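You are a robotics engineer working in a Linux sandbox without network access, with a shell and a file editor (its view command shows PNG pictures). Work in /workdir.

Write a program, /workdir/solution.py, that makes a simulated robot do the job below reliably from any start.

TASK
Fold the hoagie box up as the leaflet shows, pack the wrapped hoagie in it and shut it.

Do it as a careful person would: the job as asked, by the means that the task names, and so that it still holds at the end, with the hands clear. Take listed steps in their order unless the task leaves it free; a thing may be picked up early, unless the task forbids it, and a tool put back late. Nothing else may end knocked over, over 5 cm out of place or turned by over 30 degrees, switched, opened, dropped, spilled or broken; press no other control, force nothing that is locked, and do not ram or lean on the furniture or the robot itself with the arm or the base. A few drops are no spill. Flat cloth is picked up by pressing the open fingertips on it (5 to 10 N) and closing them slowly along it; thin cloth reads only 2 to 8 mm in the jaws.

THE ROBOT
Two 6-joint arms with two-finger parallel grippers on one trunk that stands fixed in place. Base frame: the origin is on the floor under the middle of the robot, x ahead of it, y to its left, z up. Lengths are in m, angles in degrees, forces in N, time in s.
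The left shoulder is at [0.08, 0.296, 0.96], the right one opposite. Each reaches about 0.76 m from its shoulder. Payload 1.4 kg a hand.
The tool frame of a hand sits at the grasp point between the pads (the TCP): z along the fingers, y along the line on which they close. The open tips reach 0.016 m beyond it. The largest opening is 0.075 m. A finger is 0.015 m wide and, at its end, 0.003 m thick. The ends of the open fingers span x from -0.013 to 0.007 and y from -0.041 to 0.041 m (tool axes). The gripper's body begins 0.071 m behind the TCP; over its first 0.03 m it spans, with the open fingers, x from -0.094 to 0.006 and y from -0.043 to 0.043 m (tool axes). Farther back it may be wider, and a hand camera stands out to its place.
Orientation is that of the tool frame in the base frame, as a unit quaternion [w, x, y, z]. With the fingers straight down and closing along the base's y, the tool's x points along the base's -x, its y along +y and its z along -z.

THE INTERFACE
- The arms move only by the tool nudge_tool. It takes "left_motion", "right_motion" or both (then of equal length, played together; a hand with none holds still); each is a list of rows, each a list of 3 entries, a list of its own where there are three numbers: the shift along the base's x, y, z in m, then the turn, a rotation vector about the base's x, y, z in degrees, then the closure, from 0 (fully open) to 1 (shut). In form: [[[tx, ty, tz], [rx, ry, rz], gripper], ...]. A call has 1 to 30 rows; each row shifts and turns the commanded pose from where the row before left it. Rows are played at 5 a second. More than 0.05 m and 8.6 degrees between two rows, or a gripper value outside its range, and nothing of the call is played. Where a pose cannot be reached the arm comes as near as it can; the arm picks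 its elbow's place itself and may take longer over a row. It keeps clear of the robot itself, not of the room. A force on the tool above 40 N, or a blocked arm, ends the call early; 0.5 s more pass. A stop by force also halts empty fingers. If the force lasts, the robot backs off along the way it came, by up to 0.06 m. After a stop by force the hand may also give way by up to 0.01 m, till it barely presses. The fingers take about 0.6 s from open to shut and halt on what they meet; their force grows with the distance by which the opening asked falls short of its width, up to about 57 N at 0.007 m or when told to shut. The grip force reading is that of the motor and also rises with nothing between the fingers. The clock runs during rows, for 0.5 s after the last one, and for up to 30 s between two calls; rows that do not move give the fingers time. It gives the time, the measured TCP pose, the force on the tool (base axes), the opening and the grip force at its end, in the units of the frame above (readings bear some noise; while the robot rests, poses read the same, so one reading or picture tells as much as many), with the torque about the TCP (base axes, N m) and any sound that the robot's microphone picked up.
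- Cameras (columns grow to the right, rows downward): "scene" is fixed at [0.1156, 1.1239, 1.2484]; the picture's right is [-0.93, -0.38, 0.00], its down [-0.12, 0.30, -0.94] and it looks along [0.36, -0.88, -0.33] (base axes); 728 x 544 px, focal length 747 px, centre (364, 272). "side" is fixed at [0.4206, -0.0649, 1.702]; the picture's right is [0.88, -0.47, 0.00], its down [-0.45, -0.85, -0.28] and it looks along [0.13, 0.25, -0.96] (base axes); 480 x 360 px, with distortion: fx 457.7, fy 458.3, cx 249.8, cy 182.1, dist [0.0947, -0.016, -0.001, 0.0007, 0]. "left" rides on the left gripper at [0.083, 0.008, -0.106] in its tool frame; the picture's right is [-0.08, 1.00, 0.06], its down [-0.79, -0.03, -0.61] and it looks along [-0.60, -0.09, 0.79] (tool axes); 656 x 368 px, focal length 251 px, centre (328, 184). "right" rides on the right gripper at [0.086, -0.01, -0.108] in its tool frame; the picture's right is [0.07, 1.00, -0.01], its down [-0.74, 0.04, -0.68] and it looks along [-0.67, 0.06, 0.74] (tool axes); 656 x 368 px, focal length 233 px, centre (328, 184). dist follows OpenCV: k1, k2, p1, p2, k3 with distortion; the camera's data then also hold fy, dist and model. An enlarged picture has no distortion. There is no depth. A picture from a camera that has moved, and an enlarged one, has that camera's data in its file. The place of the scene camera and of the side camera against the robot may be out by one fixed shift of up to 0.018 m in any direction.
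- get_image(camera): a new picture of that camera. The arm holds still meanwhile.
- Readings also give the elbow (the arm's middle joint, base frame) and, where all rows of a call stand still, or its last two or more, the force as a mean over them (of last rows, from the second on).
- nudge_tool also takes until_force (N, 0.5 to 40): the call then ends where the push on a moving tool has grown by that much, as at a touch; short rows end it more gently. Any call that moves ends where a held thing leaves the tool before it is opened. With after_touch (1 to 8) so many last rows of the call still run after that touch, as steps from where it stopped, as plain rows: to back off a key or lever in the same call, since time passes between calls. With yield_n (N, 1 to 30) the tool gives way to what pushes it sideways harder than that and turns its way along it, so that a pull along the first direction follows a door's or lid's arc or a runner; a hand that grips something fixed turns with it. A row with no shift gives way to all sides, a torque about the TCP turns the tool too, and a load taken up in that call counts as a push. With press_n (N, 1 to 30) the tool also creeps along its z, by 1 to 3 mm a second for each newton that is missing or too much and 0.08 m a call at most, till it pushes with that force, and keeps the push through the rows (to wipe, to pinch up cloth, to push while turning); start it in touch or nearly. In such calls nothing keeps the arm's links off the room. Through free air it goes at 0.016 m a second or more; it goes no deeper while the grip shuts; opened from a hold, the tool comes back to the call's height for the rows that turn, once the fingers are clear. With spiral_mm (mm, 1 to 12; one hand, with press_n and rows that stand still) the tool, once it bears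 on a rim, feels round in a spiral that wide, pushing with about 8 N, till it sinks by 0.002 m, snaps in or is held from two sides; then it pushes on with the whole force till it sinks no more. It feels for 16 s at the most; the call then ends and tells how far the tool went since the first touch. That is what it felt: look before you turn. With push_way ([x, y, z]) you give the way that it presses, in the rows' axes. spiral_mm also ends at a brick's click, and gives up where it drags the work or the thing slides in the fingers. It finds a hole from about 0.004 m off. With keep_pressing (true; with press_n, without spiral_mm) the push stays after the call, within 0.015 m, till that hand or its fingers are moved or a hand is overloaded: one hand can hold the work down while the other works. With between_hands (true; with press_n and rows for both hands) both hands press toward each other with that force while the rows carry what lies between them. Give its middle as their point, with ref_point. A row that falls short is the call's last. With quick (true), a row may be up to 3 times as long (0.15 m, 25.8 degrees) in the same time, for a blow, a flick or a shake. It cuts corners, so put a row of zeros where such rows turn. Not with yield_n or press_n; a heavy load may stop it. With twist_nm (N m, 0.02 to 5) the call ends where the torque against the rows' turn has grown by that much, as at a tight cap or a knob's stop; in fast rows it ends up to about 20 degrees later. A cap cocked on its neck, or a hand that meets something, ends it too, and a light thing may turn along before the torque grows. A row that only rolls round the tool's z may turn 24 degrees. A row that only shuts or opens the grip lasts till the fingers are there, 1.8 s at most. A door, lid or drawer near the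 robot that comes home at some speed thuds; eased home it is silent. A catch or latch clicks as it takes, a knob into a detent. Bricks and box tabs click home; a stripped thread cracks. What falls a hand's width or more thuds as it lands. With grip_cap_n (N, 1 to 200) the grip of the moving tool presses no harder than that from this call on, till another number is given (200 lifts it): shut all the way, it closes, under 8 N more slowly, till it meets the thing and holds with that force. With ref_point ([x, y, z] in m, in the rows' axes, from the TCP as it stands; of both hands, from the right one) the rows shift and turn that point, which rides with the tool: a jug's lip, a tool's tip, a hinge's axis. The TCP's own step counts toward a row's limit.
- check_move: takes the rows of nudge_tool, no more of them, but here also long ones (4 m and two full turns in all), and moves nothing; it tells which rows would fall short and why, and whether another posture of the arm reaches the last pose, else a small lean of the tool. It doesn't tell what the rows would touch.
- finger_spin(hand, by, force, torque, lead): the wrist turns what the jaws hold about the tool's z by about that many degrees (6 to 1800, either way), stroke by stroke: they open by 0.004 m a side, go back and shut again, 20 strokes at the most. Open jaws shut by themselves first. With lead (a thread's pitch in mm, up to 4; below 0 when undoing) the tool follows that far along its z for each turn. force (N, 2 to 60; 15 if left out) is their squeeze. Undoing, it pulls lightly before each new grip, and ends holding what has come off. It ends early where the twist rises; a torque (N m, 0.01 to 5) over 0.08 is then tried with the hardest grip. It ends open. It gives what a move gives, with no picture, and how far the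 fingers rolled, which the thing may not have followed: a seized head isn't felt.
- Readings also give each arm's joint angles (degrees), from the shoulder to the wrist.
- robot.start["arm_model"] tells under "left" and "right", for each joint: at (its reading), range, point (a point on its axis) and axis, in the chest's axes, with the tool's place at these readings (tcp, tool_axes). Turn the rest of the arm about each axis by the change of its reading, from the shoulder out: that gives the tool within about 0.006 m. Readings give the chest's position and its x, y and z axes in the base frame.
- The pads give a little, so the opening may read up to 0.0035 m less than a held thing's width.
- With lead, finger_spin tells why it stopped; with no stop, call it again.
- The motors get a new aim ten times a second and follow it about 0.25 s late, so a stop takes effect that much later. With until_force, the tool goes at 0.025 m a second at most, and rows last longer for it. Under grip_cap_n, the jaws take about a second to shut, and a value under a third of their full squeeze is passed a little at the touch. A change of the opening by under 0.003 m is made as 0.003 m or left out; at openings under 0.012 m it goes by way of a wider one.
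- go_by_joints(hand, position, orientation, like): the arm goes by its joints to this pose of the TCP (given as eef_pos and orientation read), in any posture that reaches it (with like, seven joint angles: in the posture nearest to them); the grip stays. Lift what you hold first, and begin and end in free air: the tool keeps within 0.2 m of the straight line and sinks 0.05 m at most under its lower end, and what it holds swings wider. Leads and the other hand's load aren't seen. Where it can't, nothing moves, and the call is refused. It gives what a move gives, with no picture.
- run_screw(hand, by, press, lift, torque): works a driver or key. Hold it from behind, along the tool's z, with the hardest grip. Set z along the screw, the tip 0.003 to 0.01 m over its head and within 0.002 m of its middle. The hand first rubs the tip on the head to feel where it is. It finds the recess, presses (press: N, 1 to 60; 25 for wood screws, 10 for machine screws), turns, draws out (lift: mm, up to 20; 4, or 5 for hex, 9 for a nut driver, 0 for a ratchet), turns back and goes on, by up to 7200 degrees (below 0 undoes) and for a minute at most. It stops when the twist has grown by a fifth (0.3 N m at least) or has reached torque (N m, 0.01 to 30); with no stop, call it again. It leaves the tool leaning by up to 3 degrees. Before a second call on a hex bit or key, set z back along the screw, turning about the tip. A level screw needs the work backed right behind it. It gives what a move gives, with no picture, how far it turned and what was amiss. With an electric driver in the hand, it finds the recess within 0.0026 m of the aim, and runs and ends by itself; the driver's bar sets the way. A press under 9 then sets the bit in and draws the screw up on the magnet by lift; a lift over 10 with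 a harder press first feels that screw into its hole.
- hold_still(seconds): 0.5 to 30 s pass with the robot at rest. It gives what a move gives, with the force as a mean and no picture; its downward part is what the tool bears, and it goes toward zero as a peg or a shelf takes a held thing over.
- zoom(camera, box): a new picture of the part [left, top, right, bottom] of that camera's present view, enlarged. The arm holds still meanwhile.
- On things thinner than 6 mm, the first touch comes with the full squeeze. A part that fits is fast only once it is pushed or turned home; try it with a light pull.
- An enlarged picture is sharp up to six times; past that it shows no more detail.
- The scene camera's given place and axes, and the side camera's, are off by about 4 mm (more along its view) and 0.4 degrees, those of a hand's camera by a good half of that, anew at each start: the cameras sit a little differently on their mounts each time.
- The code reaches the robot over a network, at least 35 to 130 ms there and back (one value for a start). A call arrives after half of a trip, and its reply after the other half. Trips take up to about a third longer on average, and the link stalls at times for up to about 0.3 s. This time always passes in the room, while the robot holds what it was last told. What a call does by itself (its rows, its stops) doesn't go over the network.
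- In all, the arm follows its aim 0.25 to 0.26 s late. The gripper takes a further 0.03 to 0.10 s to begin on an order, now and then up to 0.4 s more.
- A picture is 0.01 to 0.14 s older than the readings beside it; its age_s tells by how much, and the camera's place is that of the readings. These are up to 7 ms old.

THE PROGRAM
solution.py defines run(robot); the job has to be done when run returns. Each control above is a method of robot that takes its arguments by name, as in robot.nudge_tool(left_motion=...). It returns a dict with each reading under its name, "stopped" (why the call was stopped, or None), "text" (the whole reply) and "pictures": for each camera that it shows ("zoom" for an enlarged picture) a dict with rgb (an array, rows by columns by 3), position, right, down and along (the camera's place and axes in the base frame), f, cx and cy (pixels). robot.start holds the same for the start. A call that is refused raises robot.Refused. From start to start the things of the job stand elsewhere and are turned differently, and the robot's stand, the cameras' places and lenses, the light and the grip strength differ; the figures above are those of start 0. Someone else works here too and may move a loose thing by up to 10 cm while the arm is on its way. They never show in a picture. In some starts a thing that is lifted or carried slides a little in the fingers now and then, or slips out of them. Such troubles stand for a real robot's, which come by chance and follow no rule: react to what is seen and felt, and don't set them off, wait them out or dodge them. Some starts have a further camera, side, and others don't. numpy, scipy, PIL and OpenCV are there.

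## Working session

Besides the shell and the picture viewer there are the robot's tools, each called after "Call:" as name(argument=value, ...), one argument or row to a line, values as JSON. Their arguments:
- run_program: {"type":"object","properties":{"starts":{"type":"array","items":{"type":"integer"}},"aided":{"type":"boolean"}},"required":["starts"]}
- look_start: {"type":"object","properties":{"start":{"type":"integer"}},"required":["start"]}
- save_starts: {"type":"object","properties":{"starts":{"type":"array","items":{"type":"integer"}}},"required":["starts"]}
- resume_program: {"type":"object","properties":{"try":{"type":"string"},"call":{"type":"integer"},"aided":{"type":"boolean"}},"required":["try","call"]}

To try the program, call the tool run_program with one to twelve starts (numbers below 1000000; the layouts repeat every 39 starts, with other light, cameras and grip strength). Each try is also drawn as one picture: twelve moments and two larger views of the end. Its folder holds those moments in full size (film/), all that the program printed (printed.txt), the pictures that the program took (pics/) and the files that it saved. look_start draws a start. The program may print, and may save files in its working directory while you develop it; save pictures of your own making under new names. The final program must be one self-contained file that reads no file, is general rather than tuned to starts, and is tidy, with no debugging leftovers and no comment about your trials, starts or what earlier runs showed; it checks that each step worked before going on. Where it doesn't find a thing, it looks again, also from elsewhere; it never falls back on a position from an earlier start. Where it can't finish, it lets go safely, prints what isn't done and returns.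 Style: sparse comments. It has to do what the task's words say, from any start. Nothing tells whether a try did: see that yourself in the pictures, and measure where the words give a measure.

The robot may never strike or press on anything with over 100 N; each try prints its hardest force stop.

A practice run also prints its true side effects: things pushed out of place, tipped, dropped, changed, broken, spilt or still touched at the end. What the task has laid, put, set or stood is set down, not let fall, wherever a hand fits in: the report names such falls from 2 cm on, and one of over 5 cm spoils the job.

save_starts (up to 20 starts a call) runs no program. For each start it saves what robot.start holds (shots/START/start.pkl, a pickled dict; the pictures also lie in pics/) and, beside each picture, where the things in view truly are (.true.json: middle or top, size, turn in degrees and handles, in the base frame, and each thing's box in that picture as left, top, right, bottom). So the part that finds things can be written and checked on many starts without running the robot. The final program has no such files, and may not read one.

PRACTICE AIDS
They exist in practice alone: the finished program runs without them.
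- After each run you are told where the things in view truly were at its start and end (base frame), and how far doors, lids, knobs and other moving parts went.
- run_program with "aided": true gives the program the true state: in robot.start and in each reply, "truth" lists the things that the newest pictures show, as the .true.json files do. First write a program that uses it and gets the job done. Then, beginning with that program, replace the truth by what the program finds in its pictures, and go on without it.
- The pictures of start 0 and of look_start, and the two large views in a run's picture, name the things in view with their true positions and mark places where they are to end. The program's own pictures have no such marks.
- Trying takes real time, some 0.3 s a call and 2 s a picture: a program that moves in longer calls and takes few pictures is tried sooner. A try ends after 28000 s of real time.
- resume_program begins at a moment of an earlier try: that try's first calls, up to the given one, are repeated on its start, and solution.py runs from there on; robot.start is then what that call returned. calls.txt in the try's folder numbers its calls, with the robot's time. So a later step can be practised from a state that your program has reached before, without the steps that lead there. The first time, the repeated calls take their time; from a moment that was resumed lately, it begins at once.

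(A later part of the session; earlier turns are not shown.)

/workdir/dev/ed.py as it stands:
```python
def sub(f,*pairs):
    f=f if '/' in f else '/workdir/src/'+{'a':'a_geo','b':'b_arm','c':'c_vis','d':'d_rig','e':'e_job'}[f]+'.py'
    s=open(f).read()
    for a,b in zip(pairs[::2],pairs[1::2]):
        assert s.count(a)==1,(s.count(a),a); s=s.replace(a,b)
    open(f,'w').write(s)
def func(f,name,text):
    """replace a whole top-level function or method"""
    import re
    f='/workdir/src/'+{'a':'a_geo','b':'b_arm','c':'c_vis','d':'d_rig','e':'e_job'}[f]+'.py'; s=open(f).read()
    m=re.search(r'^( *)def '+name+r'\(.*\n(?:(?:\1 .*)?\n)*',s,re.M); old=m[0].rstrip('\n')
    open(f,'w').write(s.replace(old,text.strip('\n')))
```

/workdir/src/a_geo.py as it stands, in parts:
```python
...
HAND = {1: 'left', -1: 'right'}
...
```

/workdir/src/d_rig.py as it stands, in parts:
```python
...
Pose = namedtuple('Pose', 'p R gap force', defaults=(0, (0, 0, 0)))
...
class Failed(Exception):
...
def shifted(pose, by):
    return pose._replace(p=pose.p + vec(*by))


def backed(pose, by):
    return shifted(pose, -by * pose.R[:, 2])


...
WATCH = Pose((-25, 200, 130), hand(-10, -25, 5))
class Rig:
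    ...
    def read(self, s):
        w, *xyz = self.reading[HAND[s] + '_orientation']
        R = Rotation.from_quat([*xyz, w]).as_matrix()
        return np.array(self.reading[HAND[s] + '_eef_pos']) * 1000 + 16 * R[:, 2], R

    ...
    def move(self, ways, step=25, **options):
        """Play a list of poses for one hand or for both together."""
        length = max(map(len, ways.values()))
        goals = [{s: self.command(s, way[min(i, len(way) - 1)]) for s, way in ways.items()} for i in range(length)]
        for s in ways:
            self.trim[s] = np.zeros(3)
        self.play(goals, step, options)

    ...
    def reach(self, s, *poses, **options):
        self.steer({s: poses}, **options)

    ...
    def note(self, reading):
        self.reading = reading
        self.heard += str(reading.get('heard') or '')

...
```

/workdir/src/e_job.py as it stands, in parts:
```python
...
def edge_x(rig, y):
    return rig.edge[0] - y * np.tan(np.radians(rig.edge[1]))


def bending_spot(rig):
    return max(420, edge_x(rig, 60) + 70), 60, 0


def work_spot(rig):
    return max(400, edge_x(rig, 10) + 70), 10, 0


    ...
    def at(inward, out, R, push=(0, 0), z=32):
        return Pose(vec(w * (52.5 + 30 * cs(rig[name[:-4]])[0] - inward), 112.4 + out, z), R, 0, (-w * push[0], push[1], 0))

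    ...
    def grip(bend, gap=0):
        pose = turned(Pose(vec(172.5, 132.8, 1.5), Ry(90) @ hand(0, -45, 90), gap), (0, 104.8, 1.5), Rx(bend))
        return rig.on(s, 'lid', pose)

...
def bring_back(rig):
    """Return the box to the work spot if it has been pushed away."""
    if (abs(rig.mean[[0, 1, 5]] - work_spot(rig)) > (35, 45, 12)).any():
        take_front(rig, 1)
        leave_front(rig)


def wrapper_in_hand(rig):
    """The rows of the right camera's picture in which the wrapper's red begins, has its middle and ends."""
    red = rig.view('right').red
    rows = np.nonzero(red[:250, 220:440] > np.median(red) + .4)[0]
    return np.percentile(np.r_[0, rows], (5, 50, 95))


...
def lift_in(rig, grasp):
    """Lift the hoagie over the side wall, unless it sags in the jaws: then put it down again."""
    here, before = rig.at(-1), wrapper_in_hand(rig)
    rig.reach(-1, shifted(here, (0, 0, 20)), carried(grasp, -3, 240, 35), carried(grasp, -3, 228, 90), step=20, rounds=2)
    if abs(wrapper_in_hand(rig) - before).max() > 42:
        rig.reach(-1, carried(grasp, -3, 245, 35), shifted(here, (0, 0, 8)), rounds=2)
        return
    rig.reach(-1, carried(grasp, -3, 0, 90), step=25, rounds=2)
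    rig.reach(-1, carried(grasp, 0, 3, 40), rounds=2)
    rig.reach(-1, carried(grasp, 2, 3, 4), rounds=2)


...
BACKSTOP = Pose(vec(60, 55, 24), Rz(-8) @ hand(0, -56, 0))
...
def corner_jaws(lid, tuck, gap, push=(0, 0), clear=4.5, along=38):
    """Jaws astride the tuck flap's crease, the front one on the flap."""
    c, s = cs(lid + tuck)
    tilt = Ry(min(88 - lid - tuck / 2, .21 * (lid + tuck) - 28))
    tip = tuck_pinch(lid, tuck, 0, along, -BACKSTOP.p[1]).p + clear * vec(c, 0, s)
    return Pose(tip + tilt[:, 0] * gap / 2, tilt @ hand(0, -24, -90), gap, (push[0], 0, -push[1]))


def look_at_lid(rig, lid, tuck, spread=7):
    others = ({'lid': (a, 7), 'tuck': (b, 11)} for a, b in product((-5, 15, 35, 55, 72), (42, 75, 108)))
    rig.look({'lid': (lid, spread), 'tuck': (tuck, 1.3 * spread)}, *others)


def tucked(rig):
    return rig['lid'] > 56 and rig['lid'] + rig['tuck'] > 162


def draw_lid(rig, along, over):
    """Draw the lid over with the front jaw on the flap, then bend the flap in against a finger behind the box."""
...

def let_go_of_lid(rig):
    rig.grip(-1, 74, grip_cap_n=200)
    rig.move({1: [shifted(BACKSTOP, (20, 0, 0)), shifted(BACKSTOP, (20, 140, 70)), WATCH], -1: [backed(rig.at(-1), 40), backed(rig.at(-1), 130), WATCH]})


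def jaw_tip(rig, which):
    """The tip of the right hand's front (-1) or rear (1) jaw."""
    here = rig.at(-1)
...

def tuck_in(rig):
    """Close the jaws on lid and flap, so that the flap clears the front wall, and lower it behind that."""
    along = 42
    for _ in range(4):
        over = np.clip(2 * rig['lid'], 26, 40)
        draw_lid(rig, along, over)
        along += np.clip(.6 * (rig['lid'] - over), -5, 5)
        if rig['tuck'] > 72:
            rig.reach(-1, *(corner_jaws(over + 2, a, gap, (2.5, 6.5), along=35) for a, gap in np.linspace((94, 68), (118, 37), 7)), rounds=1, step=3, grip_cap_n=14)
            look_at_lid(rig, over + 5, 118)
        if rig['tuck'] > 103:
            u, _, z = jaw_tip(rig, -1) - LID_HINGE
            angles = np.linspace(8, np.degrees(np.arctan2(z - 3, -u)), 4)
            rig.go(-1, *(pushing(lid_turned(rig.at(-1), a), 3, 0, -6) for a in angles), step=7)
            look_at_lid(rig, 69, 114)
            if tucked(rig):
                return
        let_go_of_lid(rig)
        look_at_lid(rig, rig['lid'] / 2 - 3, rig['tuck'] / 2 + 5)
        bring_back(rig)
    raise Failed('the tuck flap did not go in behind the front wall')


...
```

```bash
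cd /workdir && cat src/d_rig.py src/b_arm.py
```

```text
# ---------------------------------------------------------------- the robot
# Poses are written in the box's axes as for the left hand; for the right hand they are mirrored.

Pose = namedtuple('Pose', 'p R gap force', defaults=(0, (0, 0, 0)))
LEVEL = {'z': 0, 'roll': 0, 'pitch': 0}


class Failed(Exception):
    pass


class Slipped(Failed):
    pass


def hand(ahead, inward, spin):
    """Fingers down, then leant so that the wrist goes ahead and inward; spin 90 has the camera inward."""
    return Ry(ahead) @ Rx(inward) @ Rz(spin) @ DOWN


def turned(pose, centre, turn):
    return pose._replace(p=centre + turn @ (pose.p - vec(*centre)), R=turn @ pose.R)


def shifted(pose, by):
    return pose._replace(p=pose.p + vec(*by))


def backed(pose, by):
    return shifted(pose, -by * pose.R[:, 2])


def gaping(pose, gap):
    return pose._replace(gap=gap, force=(0, 0, 0))


def pushing(pose, *force):
    return pose._replace(force=force)


WATCH = Pose((-25, 200, 130), hand(-10, -25, 5))


class Rig:
    """The robot, with the best estimate of the box's state and of the errors of the arms and cameras."""

    def __init__(self, robot):
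        self.robot, self.reading = robot, robot.start
        self.scene = robot.start['pictures']['scene']
        self.mean = np.r_[400, 130, 737., np.zeros(N_BOX + 42)]
        self.cov = np.diag(np.r_[200, 200, 15, .01, .01, 40, [.01] * 16, HAND_SPREAD, HAND_SPREAD, FIXED_SPREAD] ** 2)
        self.table, self.edge, self.flat, self.carrying, self.heard = self.mean[2], None, True, False, ''
        self.views, self.fixed, self.holder, self.hold = [], {}, 0, None
        self.aim = {s: self.read(s) for s in HAND}
        self.gap = {s: self.opening(s) for s in HAND}
        self.trim = {s: np.zeros(3) for s in HAND}
        self.fell_short = False

    def __getitem__(self, key):
        return self.mean[IX[key]]

    def opening(self, s):
        return self.reading[HAND[s] + '_opening'] * 1000

    def read(self, s):
        w, *xyz = self.reading[HAND[s] + '_orientation']
        R = Rotation.from_quat([*xyz, w]).as_matrix()
        return np.array(self.reading[HAND[s] + '_eef_pos']) * 1000 + 16 * R[:, 2], R

    def real(self, s):
        errors = self.mean[ERRORS[HAND[s]]]
        tip, R = bent(s, *self.read(s), errors[:6])
        return tip + errors[6:9], R

    def frame(self, s, spot=None):
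        x, y, yaw = self.mean[[0, 1, 5]] if spot is None else spot[:3]
        mirror = np.diag([1., s, 1])
        return vec(x, y, self.table), Rz(yaw) @ mirror, mirror

    def at(self, s):
        (origin, axes, mirror), (tip, R) = self.frame(s), self.real(s)
        return Pose((tip - origin) @ axes, axes.T @ R @ mirror, self.gap[s])

    def over(self, s, spot, pose):
        """The pose that is written for a thing standing at this x, y and yaw."""
        (origin, axes, _), (there, its_axes, _) = self.frame(s), self.frame(s, spot)
        return pose._replace(p=(there + its_axes @ pose.p - origin) @ axes, R=axes.T @ its_axes @ pose.R)

    def panel(self, s, name, changes=()):
        state = self.mean[:N_BOX] - np.r_[self.mean[:2], self.table, 0, 0, self['yaw'], np.zeros(16)]
        for key, value in dict(changes).items():
            state[IX[key]] = value
        (R, t), k, mirror = panel_frames(state), list(PANELS).index(name), np.diag([1., s, 1])
        return mirror @ R[k] @ mirror, mirror @ t[k]

    def on(self, s, name, pose, changes=()):
        """Where a pose that is written for the flat blank has gone with this panel."""
        R, t = self.panel(s, name, changes)
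        return pose._replace(p=R @ pose.p + t, R=R @ pose.R)

    def command(self, s, pose):
        (origin, axes, mirror), errors = self.frame(s), self.mean[ERRORS[HAND[s]]]
        tip = origin + axes @ pose.p - errors[6:9]
        tip, R = bent(s, tip, reachable(s, tip, axes @ pose.R @ mirror), -errors[:6])
        return (*loaded(s, tip, R, axes @ pose.force), pose.gap)

    def rows_to(self, aims, goals, step):
        """Rows that take the fingertips straight from the aims to the goals, each with the aims after it."""
        turns = {s: rotvec(goals[s][1] @ aims[s][1].T) for s in goals}
        n = int(max(max(np.linalg.norm(goals[s][0] - aims[s][0]) / step, np.linalg.norm(turns[s]) / 8) for s in goals)) + 1
        rows, now, done = [], dict(aims), 1
        while done <= n:
            row, lagging = {}, False
            for s, (tip, _, gap) in goals.items():
                tip = aims[s][0] + (tip - aims[s][0]) * done / n
                turn = rotvec(reachable(s, tip, rot(turns[s] * done / n) @ aims[s][1]) @ now[s][1].T)
                if np.linalg.norm(turn) > 8.4:
                    turn, lagging = unit(turn) * 8.4, True
                R = rot(turn) @ now[s][1]
                shift = tip - now[s][0] - 16 * (R - now[s][1])[:, 2]
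                row[s], now[s] = [(shift / 1000).tolist(), turn.tolist(), float(np.clip(1 - gap / 75, 0, 1))], (tip, R)
            rows.append((row, dict(now)))
            done += not lagging
        return rows

    def move(self, ways, step=25, **options):
        """Play a list of poses for one hand or for both together."""
        length = max(map(len, ways.values()))
        goals = [{s: self.command(s, way[min(i, len(way) - 1)]) for s, way in ways.items()} for i in range(length)]
        for s in ways:
            self.trim[s] = np.zeros(3)
        self.play(goals, step, options)

    def play(self, goals, step, options):
        for _ in range(4):
            rows, aims = [], self.aim
            for i, goal in enumerate(goals):
                rows += [(*row, i) for row in self.rows_to(aims, goal, step)]
                aims = rows[-1][1]
            while rows:
                part, rows = rows[:30], rows[30:]
                motion = {HAND[s] + '_motion': [row[0][s] for row in part] for s in goals[0]}
                self.note(self.robot.nudge_tool(**motion, **options))
                before, self.aim = self.aim, dict(part[-1][1])
                self.gap.update({s: goal[2] for s, goal in goals[part[-1][2]].items()})
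                if self.reading['stopped']:
                    break
                self.mend([before] + [row[1] for row in part])
            else:
                return
            # A stop drops the commands of both arms, so a holding hand gets its own anew.
            reason, kept = self.reading['stopped'], {s: (*self.aim[s], self.gap[s]) for s in HAND}
            self.aim = {s: self.read(s) for s in HAND}
            if 'left the tool' not in reason:
                raise Failed(reason)
            if self.carrying:
                raise Slipped(reason)
            row = re.search(r'row (\d+)', reason)
            goals = [{**kept, **goal} for goal in goals[part[:int(row[1]) if row else None][-1][2]:]]
        raise Failed(reason)

    def mend(self, aims):
        """Where a row fell short, the command is no longer known: set it to the last aim that was in reach."""
        for s, (key, text) in product(HAND, self.reading.items()):
            if key.startswith(HAND[s]) and 'out of reach' in key:
                short = [int(n) for n in re.findall(r'\d+', text.split('(')[0])]
                tip, R = self.aim[s] = aims[min(short) - 1 if max(short) == len(aims) - 1 else -1][s]
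                try:
                    self.note(self.robot.go_by_joints(
                        hand=HAND[s], position=((tip - 16 * R[:, 2]) / 1000).tolist(),
                        orientation=np.roll(Rotation.from_matrix(R).as_quat(), 1).tolist()))
                except self.robot.Refused:
                    self.aim[s] = self.read(s)
                self.fell_short = True

    def go(self, s, *poses, **options):
        self.move({s: poses}, **options)

    def steer(self, ways, step=10, rounds=3, limit=22, **options):
        """Like move, but the soft arms are then corrected until the fingertips are at the last pose."""
        trim, self.fell_short = {s: self.trim[s] for s in ways}, False
        for _ in range(rounds):
            self.move({s: [shifted(pose, trim[s]) for pose in way] for s, way in ways.items()}, step, **options)
            ways = {s: way[-1:] for s, way in ways.items()}
            miss = {s: way[0].p - self.at(s).p for s, way in ways.items()}
            if self.fell_short or max(map(np.linalg.norm, miss.values())) < 2.5:
                break
            for s in ways:
                trim[s] = trim[s] + .9 * miss[s]
                trim[s] = unit(trim[s]) * min(np.linalg.norm(trim[s]), limit)
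        self.trim.update(trim)

    def reach(self, s, *poses, **options):
        self.steer({s: poses}, **options)

    def grip(self, s, gap, **options):
        self.play([{s: (*self.aim[s], gap)}], 10, options)

    def pinches(self, s):
        return 1 < self.opening(s) < 6

    def pinch(self, s):
        self.grip(s, 0)
        return self.pinches(s)

    def watch(self, *sides):
        spot = max(self['x'], 390), self['y'], np.clip(self['yaw'], -15, 15)
        self.move({s: [self.over(s, spot, WATCH)] for s in sides})

    def wait(self, seconds):
        self.note(self.robot.hold_still(seconds=seconds))

    def note(self, reading):
        self.reading = reading
        self.heard += str(reading.get('heard') or '')

    def view(self, name, about=None, size=300):
        if name == 'scene' and about is not None:
            wide, full = self.scene, vec(*np.shape(self.scene['rgb'])[1::-1])
            q = np.array([wide[k] for k in ('right', 'down', 'along')]) @ (about - 1000 * np.array(wide['position']))
            half = full / 2 * min(2 * wide['f'] * size / q[2] / full[0], 1)
            centre = np.clip(vec(wide['cx'], wide['cy']) + wide['f'] * q[:2] / q[2], half, full - half)
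            picture = self.robot.zoom(camera=name, box=[int(a) for a in (*centre - half, *centre + half)])['pictures']['zoom']
        else:
            picture = self.robot.get_image(camera=name)['pictures'][name]
        spheres = np.vstack([arm_spheres(s, *self.real(s), self.opening(s)) for s in HAND])
        return View(name, picture, {s: self.read(s) for s in HAND}, self.mean[ERRORS[name]], spheres)

    def prior(self, expected, resting):
        spreads = {'x': (None, 7), 'y': (None, 7), 'yaw': (None, 3)}
        if not self.flat:
            spreads.update({key: (None, 3) for key in KEYS[6:]}, z=(0, 99), roll=(0, .4), pitch=(0, .7))
        mean, cov = self.mean.copy(), self.cov.copy()
        for key, (value, spread) in {**spreads, **self.fixed, **expected}.items():
            i = IX[key]
            cov[i] = cov[:, i] = 0
            cov[i, i] = spread ** 2
            if value is not None:
                mean[i] = value + self.table * (key == 'z')
        if not self.flat and 'z' not in expected:
            height = np.zeros(len(mean))
            height[[IX['z'], IX['pitch']]] = 1, -resting / 58
            gain = cov @ height / (height @ cov @ height + .4)
            mean, cov = mean + gain * (self.table - height @ mean), cov - np.outer(gain, height @ cov)
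        return mean, cov

    def look(self, *outcomes, resting=0):
        """Measure the box anew. Each outcome tells what may have changed, as key: (value or None, spread).
        A tilted box touches the table at u = resting."""
        priors = [self.prior(expected, resting) for expected in outcomes or [{}]]
        self.views = [self.view(name, priors[0][0][:3] + vec(50, 0, 50)) for name in CAMERAS]
        self.settle(priors)

    def settle(self, priors):
        """Take the outcome that fits best. The step may also have done less or nothing, or the box may have moved."""
        hoped, spread = priors[0]
        if (abs(hoped - self.mean) > 1.5 * np.sqrt(np.diag(spread)) + 3).any():
            priors = priors + [((hoped + self.mean) / 2, spread), (self.mean, spread)]
        fits = [fit(self.views, mean, cov, mean) for mean, cov in priors]
        best = max(fits, key=lambda f: f.merit + 5 * (f is fits[0]))
        for view, (mean, cov) in product(self.views[::-1], priors[:1] + priors[1:][-1:]):
            if best.edges_found < .38 or best.card_missing > .13:
                mean = np.r_[sweep(view, mean[:N_BOX], 210, 45)[0], mean[N_BOX:]]
                moved = fit(self.views, mean, cov, mean)
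                if moved.edges_found > .38 and moved.merit > best.merit:
                    best = moved
        if best.edges_found < .12 or best.card_missing > .2:
            raise Failed('the box was lost from sight')
        if self.flat:
            self.mean, self.cov, self.table = best.mean, best.cov, best.mean[2]
        else:
            self.mean[:N_BOX] = best.mean[:N_BOX]


# ---------------------------------------------------------------- the arms
# Poses are those of the fingertips.

STIFFNESS = vec(80, 80, 80, 10, 10, 10) * 1000 / 57.3
FINGER = np.array([(-1, 2, -4, 8), (-4, 3, -15, 11), (-9, 5, -28, 17), (-17, 8, -44, 25),
                   (-12, 11, -64, 24), (-45, 11, -64, 25), (-78, 11, -72, 22)], float)
PALM = np.array([(x, y, -98, 27) for x in (-12, -45, -78) for y in (-28, 0, 28)]
                + [(-44, 0, -h, 38) for h in (130, 165, 200)]
                + [(10, 0, -128, 16), (35, 0, -128, 16), (87, 0, -120, 32)], float)


def arm_axes(side, tip, R):
    """A point on the axis of each joint, and the axes."""
    z = R[:, 2]
    wrist, foot = tip - 182 * z - 44 * R[:, 0], vec(60, 300 * side, 960)
    out = unit((wrist - foot) * [1, 1, 0])
    n = vec(-out[1], out[0], 0)
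    link = unit(z - n * (z @ n))
    shoulder, knuckle = foot + 20 * out, wrist - 74 * link
    span = knuckle - shoulder
    far = np.clip(np.linalg.norm(span), 30, 515)
    rise = np.arctan2(span[2], span @ out) + np.arccos((264 ** 2 + far ** 2 - 252.3 ** 2) / (528 * far))
    elbow = shoulder + 264 * (out * np.cos(rise) + UP * np.sin(rise))
    return np.array([foot, shoulder, elbow, knuckle, wrist, wrist]), np.array([UP, n, n, n, np.cross(n, link), z])


def bent(side, tip, R, angles):
    """The pose after the joints have turned on by these angles."""
    for point, axis, angle in list(zip(*arm_axes(side, tip, R), angles))[::-1]:
        turn = rot(axis * angle)
        tip, R = point + turn @ (tip - point), turn @ R
    return tip, R


def loaded(side, tip, R, force):
    """The aim at which the soft arm, held at this pose, pushes with this force."""
    points, axes = arm_axes(side, tip, R)
    return bent(side, tip, R, np.cross(axes, tip - points) @ force / STIFFNESS)


def angle_about(axis, a, b):
    return np.degrees(np.arctan2(np.cross(a, b) @ axis, a @ b))


def reachable(side, tip, R):
    """The orientation nearest to R in which the arm gets to the tip."""
    for _ in range(90):
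        (_, shoulder, elbow, knuckle, wrist, _), axes = arm_axes(side, tip, R)
        pitch = angle_about(axes[3], knuckle - elbow, wrist - knuckle) - 13.8
        roll = angle_about(axes[5], axes[4], R[:, 0])
        if np.linalg.norm(knuckle - shoulder) > 508 or pitch > 85:
            R = rot(-axes[3]) @ R
        elif pitch < -85:
            R = rot(axes[3]) @ R
        elif abs(roll) > 115:
            R = rot(-np.sign(roll) * axes[5]) @ R
        else:
            break
    return R


def arm_spheres(side, tip, R, gap):
    finger = FINGER + [0, gap / 2, 0, 0]
    hand = np.vstack([finger, finger * [1, -1, 1, 1], PALM])
    hand[:, :3] = hand[:, :3] @ R.T + tip
    points = arm_axes(side, tip, R)[0]
    links = np.vstack([np.linspace(a, b, n) for a, b, n in zip(points[1:], points[2:], (7, 7, 3))])
    return np.vstack([hand, np.c_[links, np.full(len(links), 50)]])
```

```bash
cd /workdir && ls -d runs/* 2>/dev/null | tail -8; ls; cat dev/build.py; cat dev/ed.py; cat dev/sum.py
```

```text
runs/089_start35
runs/089_start4
runs/090_start0
runs/090_start12
runs/090_start18
runs/090_start23
runs/090_start26
runs/090_start30
__pycache__
dev
pics
runs
shots
solution.py
src
start0
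view
"""build.py [truth=1] [err=0] [last=N] [run=NNN_startK step=I]"""
import sys,pickle,re,glob
A=dict(a.split('=') for a in sys.argv[1:]); rd=lambda f:open('/workdir/'+f).read()
def source(A):
    head=''.join(rd('src/'+f) for f in ('a_geo.py','b_arm.py','c_vis.py','d_rig.py')); job=rd('src/e_job.py'); res=None
    if 'run' in A:
        d=glob.glob(f"/workdir/runs/{A['run']}")[0]; t,res=pickle.load(open(d+'/cp.pkl','rb'))[int(A['step'])]
        L=open(d+'/calls.txt').read().splitlines(); print(d.split('/')[-1],t,[l[:60] for l in L if any(abs(float(x)-t)<.3 for x in re.findall(r'(\d+\.\d+) s',l))])
    n=head.count('\n')
    return head+job+f"\nJOB0, JOB1, USE_TRUTH, SHOW_ERR, LAST, RELOOK, RESUME = {n}, {n+job.count(chr(10))}, {A.get('truth',0)}, {A.get('err',0)}, {A.get('last',99)}, {A.get('relook',0)}, {res!r}\n"+rd('dev/harness.py')
if __name__=='__main__': s=source(A); compile(s,'s','exec'); open('/workdir/solution.py','w').write(s)
def sub(f,*pairs):
    f=f if '/' in f else '/workdir/src/'+{'a':'a_geo','b':'b_arm','c':'c_vis','d':'d_rig','e':'e_job'}[f]+'.py'
    s=open(f).read()
    for a,b in zip(pairs[::2],pairs[1::2]):
        assert s.count(a)==1,(s.count(a),a); s=s.replace(a,b)
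    open(f,'w').write(s)
def func(f,name,text):
    """replace a whole top-level function or method"""
    import re
    f='/workdir/src/'+{'a':'a_geo','b':'b_arm','c':'c_vis','d':'d_rig','e':'e_job'}[f]+'.py'; s=open(f).read()
    m=re.search(r'^( *)def '+name+r'\(.*\n(?:(?:\1 .*)?\n)*',s,re.M); old=m[0].rstrip('\n')
    open(f,'w').write(s.replace(old,text.strip('\n')))
"""sum.py [N dirs] : short summary of the last runs"""
import sys,glob,re,collections
for d in sorted(glob.glob('/workdir/runs/*'))[-int(sys.argv[1]):]:
    L=open(d+'/log.txt').read().splitlines(); print('==',d.split('/')[-1],L[-1][:150])
    seq=[]
    for l in L:
        m=re.match(r'  #\d+ (?:\d+s )?(\w+)',l)
        if l.startswith('['): seq.append([l[1:l.index(']')],0])
        elif m: seq[-1][1]+=1
    print('  looks',' '.join(f'{a}:{b}' for a,b in seq))
    C=collections.Counter(' '.join(l.split()[:2])+(' force' if 'force' in l else '') for l in L if re.match(r' +(STOP|SHORT|HEARD)',l) and not ('lock_side' in l and ('left the' in l or 'click' in l)))
    if C: print('  ',dict(C))
    if 'ALL DONE' not in L[-1]: print('\n'.join(l[:170] for l in L[-int(sys.argv[2]) if len(sys.argv)>2 else -6:-1]))
```

```bash
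cd /workdir && cat dev/harness.py; sed -n 1,60p runs/090_start12/log.txt | cut -c1-260
```

```text
# ======== development harness
import pickle, traceback, sys, base64, zlib, time
from scipy.optimize import least_squares
np.set_printoptions(formatter={'float_kind': lambda x: '%.0f' % x}, linewidth=220)
LOG = open('log.txt', 'w')
def log(*a): print(*a, file=LOG, flush=True)
TN = {'front': ('front wall', 'F', (-52.5, 0), (-82.9, 0)), 'back': ('back wall', 'B', (52.5, 0), (83.1, 0)), 'lid': ('lid', 'L', (113.6, 0), (164.5, 0)), 'tuck': ('tuck flap', 'T', (215.1, 0), (242.3, 0))}
for s_, h_ in HAND.items():
    for k_, n_, c_, a_, b_ in (('front ear', 'front ear', 'fe', (-83.9, 112.4), (-81.6, 135.5)), ('back ear', 'back ear', 'be', (83.9, 112.4), (81.6, 135.5)), ('wing', 'lid wing', 'w', (162.5, 104.8), (164.3, 127)),
                               ('outer', 'outer wall', 'o', (0, 115.7), (0, 146.4)), ('top', 'wall top', 't', (0, 176.8), (0, 180.3)), ('inner', 'inner wall', 'i', (0, 183.5), (0, 213.6))):
        TN[k_, s_] = (h_ + ' ' + n_, h_[0] + c_, (a_[0], a_[1] * s_), (b_[0], b_[1] * s_))
SHORT = ['x', 'y', 'z', 'roll', 'pit', 'yaw'] + [TN[k][1] for k in KEYS[6:]]
D = {'truth': {}, 'gauge': None, 'last': np.zeros(N_BOX), 'looks': [], 'cp': {}, 'calls': 0, 'step': 0}

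class Spy:
    def __init__(s, robot): s.r = robot; s.start = robot.start; s.Refused = robot.Refused
    def __getattr__(s, k):
        def f(**a):
            r = getattr(s.r, k)(**a)
            if r.get('pictures'): D['truth'].update({t['name'].replace('hoagie box ', ''): t for t in r.get('truth', [])})
            if r.get('stopped'): log('    STOP', where(), r['stopped'][:75])
            for q in r:
                if 'out of reach' in q: log('    SHORT', where(), q[:5], r[q][-80:])
            if r.get('heard'): log('    HEARD', where(), r['heard'])
            if k == 'nudge_tool': D.setdefault('trace', []).append((D['step'], where(), {q: v for q, v in r.items() if q not in ('text', 'pictures')}, D['rig'].mean.copy(), D['rig'].table))
            return r
        return f

def where():
    st = [f for f in traceback.extract_stack() if JOB0 < f.lineno < JOB1]
    return f'{st[-1].name}:{st[-1].lineno - JOB0}' if st else ''

def true_state(T, guess):
    x = guess.copy(); K = [k for k in TN if TN[k][0] in T]
    if not K: return None
    for k in K: x[IX[k]] = T[TN[k][0]]['now']
    idx = np.array([list(PANELS).index(k) for k in K for _ in (0, 1)]); P = np.array([(*TN[k][j], 1.5) for k in K for j in (2, 3)])
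    Q = np.array([T[TN[k][0]][j] for k in K for j in ('pivot', 'centre')]) * 1000
    free = list(range(6)) + [IX[k] for k in TN if k not in K]
    def res(p):
        y = x.copy(); y[free] = p
        return np.r_[(place(panel_frames(y), idx, P) - Q).ravel(), (p - x[free]) * .01]
    x[free] = least_squares(res, x[free]).x
    return x

def gauged(t):
    a, b = D['gauge']; t = t.copy(); t[:3] = b[:3] + Rz(b[5] - a[5]) @ (t[:3] - a[:3]); t[5] += b[5] - a[5]
    return t

def pack_view(v):
    return {**{k: a for k, a in vars(v).items() if k in ('name', 'f', 'centre', 'side', 'carrier', 'mount', 'spheres', 'radii')},
            'jpg': cv2.imencode('.jpg', v.rgb[..., ::-1], [cv2.IMWRITE_JPEG_QUALITY, 96, cv2.IMWRITE_JPEG_SAMPLING_FACTOR, cv2.IMWRITE_JPEG_SAMPLING_FACTOR_444])[1]}

def dump(rec):
    with open('looks.pkl', 'ab') as f: pickle.dump(rec, f)

_settle, _hoagie = Rig.settle, find_hoagie
def settle(self, priors, *a):
    mean, cov = priors[0]
    rec = dict(kind='box', step=D['step'], where=where(), t=self.reading['t'], mean=mean.copy(), cov=cov.copy(), before=self.mean.copy(), flat=self.flat, table=self.table, views=[pack_view(v) for v in self.views], priors=priors)
    t0 = time.process_time(); err = None
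    try: out = _settle(self, priors, *a)
    except Failed as e: out, err = None, e
    t0 = time.process_time() - t0
    x = self.mean[:N_BOX].copy(); o = ''; guess = x.copy(); wide = [k for k in TN if cov[IX[k], IX[k]] > 40]
    for k in wide:
        if D['truth'] and TN[k][0] not in D['truth']: self.view('scene', place(panel_frames(x), [list(PANELS).index(k)], np.array([(*TN[k][2], 1.5)]))[0], 50)
    unknown = [k for k in TN if TN[k][0] not in D['truth']]; rec['unknown'] = [IX[k] for k in unknown]
    for k in unknown: guess[IX[k]] = mean[IX[k]]
    t = true_state(D['truth'], guess); D['truth'] = {}
    if t is not None:
        if self.flat and (D['gauge'] is None or np.linalg.norm((gauged(t) - x)[:3]) < 10): D['gauge'] = t, x
        t = gauged(t); e = x - t
        o = ' ERR ' + ' '.join(f'{n}{v:+.0f}' for n, v, lim in zip(SHORT, e, [2.5, 2.5, 2.5, 1.5, 2, 1.5] + [4] * 4 + [7] * 12) if abs(v) > lim)
        o = (o if len(o) > 5 else '') + ''.join(f' {TN[k][1]}?' for k in unknown if k in wide)
        if USE_TRUTH and not self.flat: self.mean[:N_BOX] = t; o = o if SHOW_ERR else ''
    rec.update(truth=t, est=x); dump(rec); D['n'] = D.get('n', -1) + 1
    y = (x if t is None else t).copy(); y[2] -= self.table; ch = abs(y - D['last']) > 2.5; D['last'][ch] = y[ch]
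    if ch.any() or o: log(f"  #{D['n']} {self.reading['t']:.0f}s {where()}", ' '.join(f'{n}={v:.0f}' for n, v, c in zip(SHORT, y, ch) if c) + o)
    if t is not None and y[2] < -40: raise Failed('fell')
    if err and not USE_TRUTH: raise err
    return True if USE_TRUTH and not self.flat else out
Rig.settle = settle

def find_hoagie(views, box, z, *a):
    f = _hoagie(views, box, z, *a); h = D['truth'].get('wrapped hoagie'); D['truth'] = {}; t = None
    if h and D['gauge']: t = gauged(np.r_[np.array(h['centre']) * 1000, 0, 0, h['yaw']])
    dump(dict(kind='hoagie', step=D['step'], where=where(), box=box.copy(), z=z, extra=a, mean=D['rig'].mean.copy(), views=[pack_view(v) for v in views], truth=t, est=f)); D['n'] = D.get('n', -1) + 1
    log(f"  #{D['n']} hoagie", f, '' if t is None else f"tilt {h['tilt']} true {t}" if f is None else f"err {np.r_[f[:2] - t[:2], z - t[2], (f[2] - t[5] + 90) % 180 - 90]}")
    return f

_init = Failed.__init__
def _loud(self, *a): _init(self, *a); log('    RAISE', where(), str(a[0])[:70])
Failed.__init__ = _loud

def run(robot):
    spy = Spy(robot); first = 0
    if RESUME:
        first, state, D['gauge'] = pickle.loads(zlib.decompress(base64.b64decode(RESUME)))
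        rig = Rig.__new__(Rig); vars(rig).update(state, robot=spy, reading=robot.start, views=[]); rig.hold = rig.hold and Pose(*rig.hold)
    else: rig = Rig(spy)
    D['rig'] = rig; result = 'ALL DONE'
    if RESUME and RELOOK: rig.aim = {s: rig.read(s) for s in HAND}; rig.look({'lid': (None, 20), 'tuck': (None, 20)})
    try:
        for i, (name, *args) in enumerate(STEPS):
            if i < first: continue
            state = {k: v for k, v in vars(rig).items() if k not in ('robot', 'views', 'reading')}; state['hold'] = rig.hold and tuple(rig.hold); state['scene'] = dict(rig.scene, rgb=np.zeros(np.shape(rig.scene['rgb']), np.uint8))
            D['cp'][i] = rig.reading['t'], base64.b64encode(zlib.compress(pickle.dumps((i, state, D['gauge'])))); D['step'] = i
            if i > LAST: result = 'stopped as asked'; break
            log(f'[{i}] {name}'); perform(rig, *args)
    except Failed as e: result = f'FAILED [{i}] {e}'
    except Exception: result = f'CRASH [{i}] ' + traceback.format_exc()[-600:]
    log(result, f"{rig.reading['t']:.0f}s"); pickle.dump(D['cp'], open('cp.pkl', 'wb')); pickle.dump(D.get('trace'), open('trace.pkl', 'wb'))
[0] finding the box
  #0 6s survey:39 x=348 y=42 yaw=13
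[1] moving the hoagie aside
  #9 hoagie [523 -216 11] err [3 -3 1 -0]
  #10 hoagie [518 -216 12] err [-2 -4 1 0]
  #11 hoagie [625 -212 10] err [9 -2 1 1]
[2] folding the back wall
  #14 66s drag:166 x=289 y=55 yaw=0
  #16 76s drag:166 x=276 y=60 yaw=-4
  #17 84s take_blank:206 x=268 z=23 pit=-21 F=-3
  #18 96s start_back_wall:252 x=414 z=5 pit=-2 yaw=-1 F=1 B=4 L=4 lw=49
    SHORT hold_base:242 right  (row 15: the arm would meet the robot's body; short by 0.008 m and 1.0 degrees)
  #19 112s start_back_wall:262 z=0 B=17 L=-1 lw=27 ERR z+4 B-5 L+5
  #20 125s fold_back_wall:283 x=409 yaw=2 B=65 ERR T+6
  #21 151s fold_back_wall:293 B=96 L=-13 lbe=-44 rbe=-44 ERR T+11
[3] folding the front wall
    STOP rock_back:325 stopped in row 6 (right hand): the arm was blocked (arm near the robot's bo
    RAISE rock_back:325 stopped in row 6 (right hand): the arm was blocked (arm near the robot
    SHORT let_go:864 right 1 (row 1: the arm would meet the robot's body; short by 0.004 m and 0.0 degrees)
  #22 168s perform:875 x=371 y=27 B=91 ERR T+5
  #23 173s drag:154 x=410 y=-51 yaw=17 T=5 lw=16 ERR L-6 lw+10
  #24 182s rock_back:330 x=425 y=-42 z=37 pit=27 B=82 T=-0 lbe=-38 lw=21 rbe=-40
  #25 195s take_front:367 x=430 y=-38 z=0 pit=-0 F=90 B=86 L=-16 rbe=-23 ERR rbe-21
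  #26 202s take_front:376 x=399 y=7 yaw=0 F=87 lbe=-27 ERR rbe-21
[4] folding the left back ear
  #27 219s flatten_wing:447 lw=-3 ERR rbe-21
  #28 222s fold_back_ear:575 F=105 ERR rbe-21
  #29 242s fold_ear:423 B=83 lbe=81 ERR rbe-20
  #30 244s fold_back_ear:581 F=88 ERR rbe-20
[5] folding the right back ear
  #31 253s leave_front:389 F=61 ERR rbe-18
  #32 262s take_front:367 F=91 rbe=-41
  #34 267s fold_back_ear:575 F=106 rbe=-37
  #35 287s fold_ear:423 rbe=85
  #36 289s fold_back_ear:581 F=89
[6] folding the right front ear
  #37 310s fold_ear:423 rfe=85 ERR rfe-87
  #38 332s fold_ear:423 li=-3
[7] folding the left front ear
  #39 340s leave_front:389 F=63 li=0
  #40 349s take_front:367 F=91
  #41 351s take_front:379 F=88
  #42 371s fold_ear:423 lfe=84
[8] folding the left side wall
  #43 374s start_side_wall:474 y=-0 z=18 roll=5 pit=7 F=84 ro=5
  #44 391s start_side_wall:487 y=4 z=0 roll=0 pit=0 F=88 lo=40 li=4 ro=1 ERR y-3
  #45 402s right_back_wall:500 B=93 L=-12 lbe=77 lw=3 lo=37 ERR lbe+7
    STOP lock_side_wall:533 stopped in row 2 (left hand): the held thing left the tool; the commanded p
    HEARD lock_side_wall:536 click, click
  #46 428s lock_side_wall:539 lfe=90 lbe=90 lo=90 lt=80 li=99
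[9] folding the right side wall
  #51 452s start_side_wall:474 x=396 y=8 z=23 roll=-5
  #52 469s start_side_wall:487 x=390 y=4 z=0 roll=-0 ro=40 ri=4
    STOP lock_side_wall:533 stopped in row 1 (right hand): the held thing left the tool; the commanded 
    HEARD lock_side_wall:534 click, click
  #53 494s lock_side_wall:539 rfe=90 rbe=90 ro=90 rt=81 ri=99
[10] packing the hoagie
  #56 hoagie [614 -212 6] err [-2 -4 0 -3]
  #57 hoagie [616 -212 9] err [0 -4 0 1]
  #58 hoagie [420 -243 86] err [0 1 0 3]
```

```bash
cd /workdir && for d in runs/089_* runs/090_*; do echo "== $d"; sed -n '/^\[12\]/,$p' $d/log.txt | cut -c1-120 | grep -v '^\['; done
```

```text
== runs/089_start2
  #64 617s fold_tuck:725 x=390 T=48
  #65 631s look_at_lid:749 L=20 T=96
  #66 636s look_at_lid:749 T=116 ERR L-4 T-7
    STOP tuck_in:785 stopped in row 16 (right hand): the held thing left the tool; the commanded
  #67 646s look_at_lid:749 L=70 T=120 ERR y-3
  #68 674s look_at_lid:749 x=372 yaw=6 L=88 T=89
ALL DONE 678s
== runs/089_start21
  #73 670s fold_tuck:725 x=386 T=49
  #74 684s look_at_lid:749 y=15 L=29 T=89
  #75 690s look_at_lid:749 L=35 T=104
  #76 696s look_at_lid:749 L=70 T=112 ERR T-4
  #77 724s look_at_lid:749 x=378 yaw=2 L=92 T=89 ERR L-4
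ALL DONE 728s
== runs/089_start35
  #77 696s fold_tuck:725 x=435 T=48
  #78 710s look_at_lid:749 L=21 T=98
  #79 715s look_at_lid:749 T=116 ERR L-5 T-5
    STOP tuck_in:785 stopped in row 19 (right hand): the held thing left the tool; the commanded
  #80 724s look_at_lid:749 x=440 y=11 F=91 L=69
  #81 752s look_at_lid:749 x=414 y=8 yaw=8 F=88 L=91 T=89
ALL DONE 756s
== runs/089_start4
  #67 685s fold_tuck:725 x=399 T=49
  #68 700s look_at_lid:749 L=18 T=95
  #69 706s look_at_lid:749 L=22 T=116 ERR T-6
    STOP tuck_in:785 stopped in row 16 (right hand): the held thing left the tool; the commanded
  #70 716s look_at_lid:749 x=403 L=71 ERR L-5
  #71 745s look_at_lid:749 x=385 yaw=5 L=87 T=89
ALL DONE 750s
== runs/090_start0
  #62 596s fold_tuck:727 L=-11 T=48
  #63 610s look_at_lid:751 L=20 T=98
  #64 617s look_at_lid:751 T=116
  #65 624s look_at_lid:751 L=71 ERR L-5
  #66 651s look_at_lid:751 x=404 L=92 T=89 ERR L-8 T+10
ALL DONE 679s
== runs/090_start12
  #65 636s fold_tuck:727 x=386 T=49
  #66 650s look_at_lid:751 L=23 T=97
  #67 656s look_at_lid:751 T=121 ERR T-7
  #68 664s look_at_lid:751 L=59 T=132 ERR T-13
  #69 691s look_at_lid:751 x=366 y=-2 yaw=9 L=92 T=89 ERR L-6
ALL DONE 720s
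== runs/090_start18
  #66 614s fold_tuck:727 x=442 L=-8 T=47
  #67 629s look_at_lid:751 L=19 T=100
  #68 636s look_at_lid:751 x=439 T=129 ERR T-7
  #69 644s look_at_lid:751 L=54 T=141 ERR T-26
  #70 654s look_at_lid:751 x=422 y=-9 yaw=12 B=92 L=29 T=83 ERR F+4 L?
  #71 672s look_at_lid:751 L=33 T=101
  #72 678s look_at_lid:751 L=42 T=123 ERR T-12
  #73 685s look_at_lid:751 L=69 T=126 ERR T-5
  #74 711s look_at_lid:751 x=412 y=-12 yaw=15 L=91 T=89 ERR L-7 T+13
  #75 735s look_at_lid:751  ERR L-4 T+5
ALL DONE 740s
== runs/090_start23
  #64 655s fold_tuck:727 T=50
  #65 670s look_at_lid:751 L=25 T=89
  #66 676s look_at_lid:751 T=112
  #67 684s look_at_lid:751 x=388 L=70 T=119 rw=94 ERR y-3 T-20
  #68 710s look_at_lid:751 x=385 L=92 T=89 ERR L-9
  #69 734s look_at_lid:751  ERR L-5
ALL DONE 740s
== runs/090_start26
  #64 659s fold_tuck:727 T=49
  #65 675s look_at_lid:751 L=21 T=96
  #66 682s look_at_lid:751 T=116
  #67 689s look_at_lid:751 L=73 ERR L-5 T-6
  #68 717s look_at_lid:751 L=92 T=89 ERR L-8
  #69 741s look_at_lid:751  ERR L-4
ALL DONE 746s
== runs/090_start30
  #62 595s fold_tuck:727 x=397 T=48
  #63 610s look_at_lid:751 L=22 T=97
  #64 617s look_at_lid:751 T=130 ERR T-17
  #65 624s look_at_lid:751 x=393 L=49 T=142 ERR T-48
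  #66 635s look_at_lid:751 x=370 yaw=11 B=92 L=26 T=84 ERR T-62 L?
  #67 656s look_at_lid:751 L=30 T=100
  #68 663s look_at_lid:751 x=360 y=-4 L=26 T=130 ERR L-4 T-23
    STOP tuck_in:794 stopped in row 1 (right hand): the held thing left the tool; the commanded 
  #69 670s look_at_lid:751 L=56 T=142 ERR T-26
  #70 681s look_at_lid:751 x=349 y=-9 yaw=16 L=31 T=84 L?
  #71 696s take_front:360 x=405 y=-79 yaw=18 L=28
  #72 709s take_front:360 x=464 y=-147 yaw=22
    SHORT take_front:352 left  ow 1 (row 1: the arm would meet the other arm; short by 0.005 m and 0.0 degrees)
    SHORT take_front:358 left  ow 1 (row 1: the arm would meet the other arm; short by 0.019 m and 1.0 degrees)
  #73 722s take_front:360 x=518 y=-205
    SHORT take_front:352 left  ow 3 (row 3: the arm would meet the other arm; short by 0.009 m and 0.0 degrees)
    SHORT take_front:358 left  ow 1 (row 1: the arm would meet the other arm; short by 0.016 m and 1.0 degrees)
  #74 733s take_front:360 x=554 y=-256 yaw=26 L=31
    RAISE take_front:362 the front wall could not be pinched
  #76 759s look_at_lid:751 L=36 T=103
  #77 765s look_at_lid:751 L=40 T=115 ERR T-9
  #78 772s look_at_lid:751 L=68 T=122 ERR L-6 T-4
  #79 798s look_at_lid:751 x=547 y=-259 L=91 T=89 ERR L-7
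  #80 821s look_at_lid:751  ERR y-3
ALL DONE 826s
```

```bash
cd /workdir && cat > /tmp/p.py <<'EOF'
import sys; sys.path.insert(0,'dev')
from ed import *
sub('e', "return max(420, edge_x(rig, 60) + 70), 60, 0", "return max(440, edge_x(rig, 60) + 70), 60, 0",
"""    if abs(wrapper_in_hand(rig) - before).max() > 42:
""", """    if not -50 < (wrapper_in_hand(rig) - before)[0] < 18:
""",
'''    """Return the box to the work spot if it has been pushed away."""
    if (abs(rig.mean[[0, 1, 5]] - work_spot(rig)) > (35, 45, 12)).any():''',
'''    """Return the box to the work spot if it has been pushed away and the lid leaves room to grasp it."""
    if rig['lid'] < 8 and (abs(rig.mean[[0, 1, 5]] - work_spot(rig)) > (35, 45, 12)).any():''',
"product((-5, 15, 35, 55, 72), (42, 75, 108))", "product((-5, 15, 35, 55, 72), (45, 80, 110, 135))")
func('e','let_go_of_lid','''
def let_go_of_lid(rig):
    rig.grip(-1, 74, grip_cap_n=200)
    here = Pose(rig.at(-1).p, hand(0, -24, -90), 74)
    rig.move({1: [shifted(BACKSTOP, (20, 0, 0)), shifted(BACKSTOP, (20, 140, 70)), WATCH],
              -1: [backed(here, 40), backed(here, 120), WATCH]})
''')
func('e','tuck_in','''
def tuck_in(rig):
    """Close the jaws on lid and flap, so that the flap clears the front wall, and lower it behind that."""
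    along = 42
    for _ in range(4):
        over = np.clip(2 * rig['lid'], 26, 40)
        draw_lid(rig, along, over)
        along += np.clip(.6 * (rig['lid'] - over), -5, 5)
        if rig['tuck'] > 72:
            closing = (corner_jaws(over + 2, a, gap, (2.5, 6.5), along=35) for a, gap in np.linspace((94, 68), (114, 45), 6))
            rig.reach(-1, *closing, rounds=1, step=3, grip_cap_n=14)
            look_at_lid(rig, over, 113)
        if rig['tuck'] > 95:
            rig.reach(-1, corner_jaws(47, 117, 41, (3, 6), clear=2, along=34), step=7, rounds=2)
            rig.reach(-1, corner_jaws(68, 117, 37, (3, 6), clear=2, along=33), step=7)
            look_at_lid(rig, 69, 116)
            if tucked(rig):
                return
        let_go_of_lid(rig)
        look_at_lid(rig, rig['lid'] / 2, rig['tuck'] / 2 + 12)
    raise Failed('the tuck flap did not go in behind the front wall')
''')
sub('d','''                try:
                    self.note(self.robot.go_by_joints(
                        hand=HAND[s], position=((tip - 16 * R[:, 2]) / 1000).tolist(),
                        orientation=np.roll(Rotation.from_matrix(R).as_quat(), 1).tolist()))
                except self.robot.Refused:
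                    self.aim[s] = self.read(s)
''','''                with suppress(self.robot.Refused):
                    self.note(self.robot.go_by_joints(
                        hand=HAND[s], position=((tip - 16 * R[:, 2]) / 1000).tolist(),
                        orientation=np.roll(Rotation.from_matrix(R).as_quat(), 1).tolist()))
''')
EOF
python /tmp/p.py; cat dev/hg.py; grep -n "wrapper_in_hand" src/e_job.py dev/*.py
```

```text
"""hg.py RUN..: the hoagie in the hand while it is lifted in: tilt, centre - TCP (y, z), hand lean, opening"""
import sys,pickle,numpy as np
from scipy.spatial.transform import Rotation
for run in sys.argv[1:]:
    tr=pickle.load(open(f"/workdir/runs/{run.replace('_','_start')}/trace.pkl",'rb')); print(run,end=''); pw=''
    for i,(st,w,r,m,tb) in enumerate(tr):
        if w.startswith('lift_in') and tr[i+1][1]!=w or w.startswith('take_h') and tr[i+1][1].startswith('lift_in'):
            q=r['right_orientation']; R=Rotation.from_quat([*q[1:],q[0]]).as_matrix()
            for t in r.get('truth',[]):
                if t['name']=='wrapped hoagie':
                    d=1000*(np.array(t['centre'])-r['right_eef_pos']); print('\n  '*w.startswith('take')+f"[{t['tilt']} {d[1]:.0f},{d[2]:.0f} l{np.degrees(np.arccos(-R[2,2])):.0f} g{1000*r['right_opening']:.0f}]",end='')
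    print()
src/e_job.py:593:def wrapper_in_hand(rig):
src/e_job.py:606:    here, before = rig.at(-1), wrapper_in_hand(rig)
src/e_job.py:608:    if not -50 < (wrapper_in_hand(rig) - before)[0] < 18:
dev/dry2.py:67:def wrapper_in_hand(rig): return np.ones(3)
```

```bash
cd /workdir && python - <<'EOF'
import sys; sys.path.insert(0,'dev')
from ed import *
sub('e',"if not -50 < (wrapper","if not -44 < (wrapper")
EOF
Q=1 timeout 550 python dev/dry2.py 8 2>&1 | tail -20; python dev/build.py truth=0 err=1
```

```text
8 time 488
```

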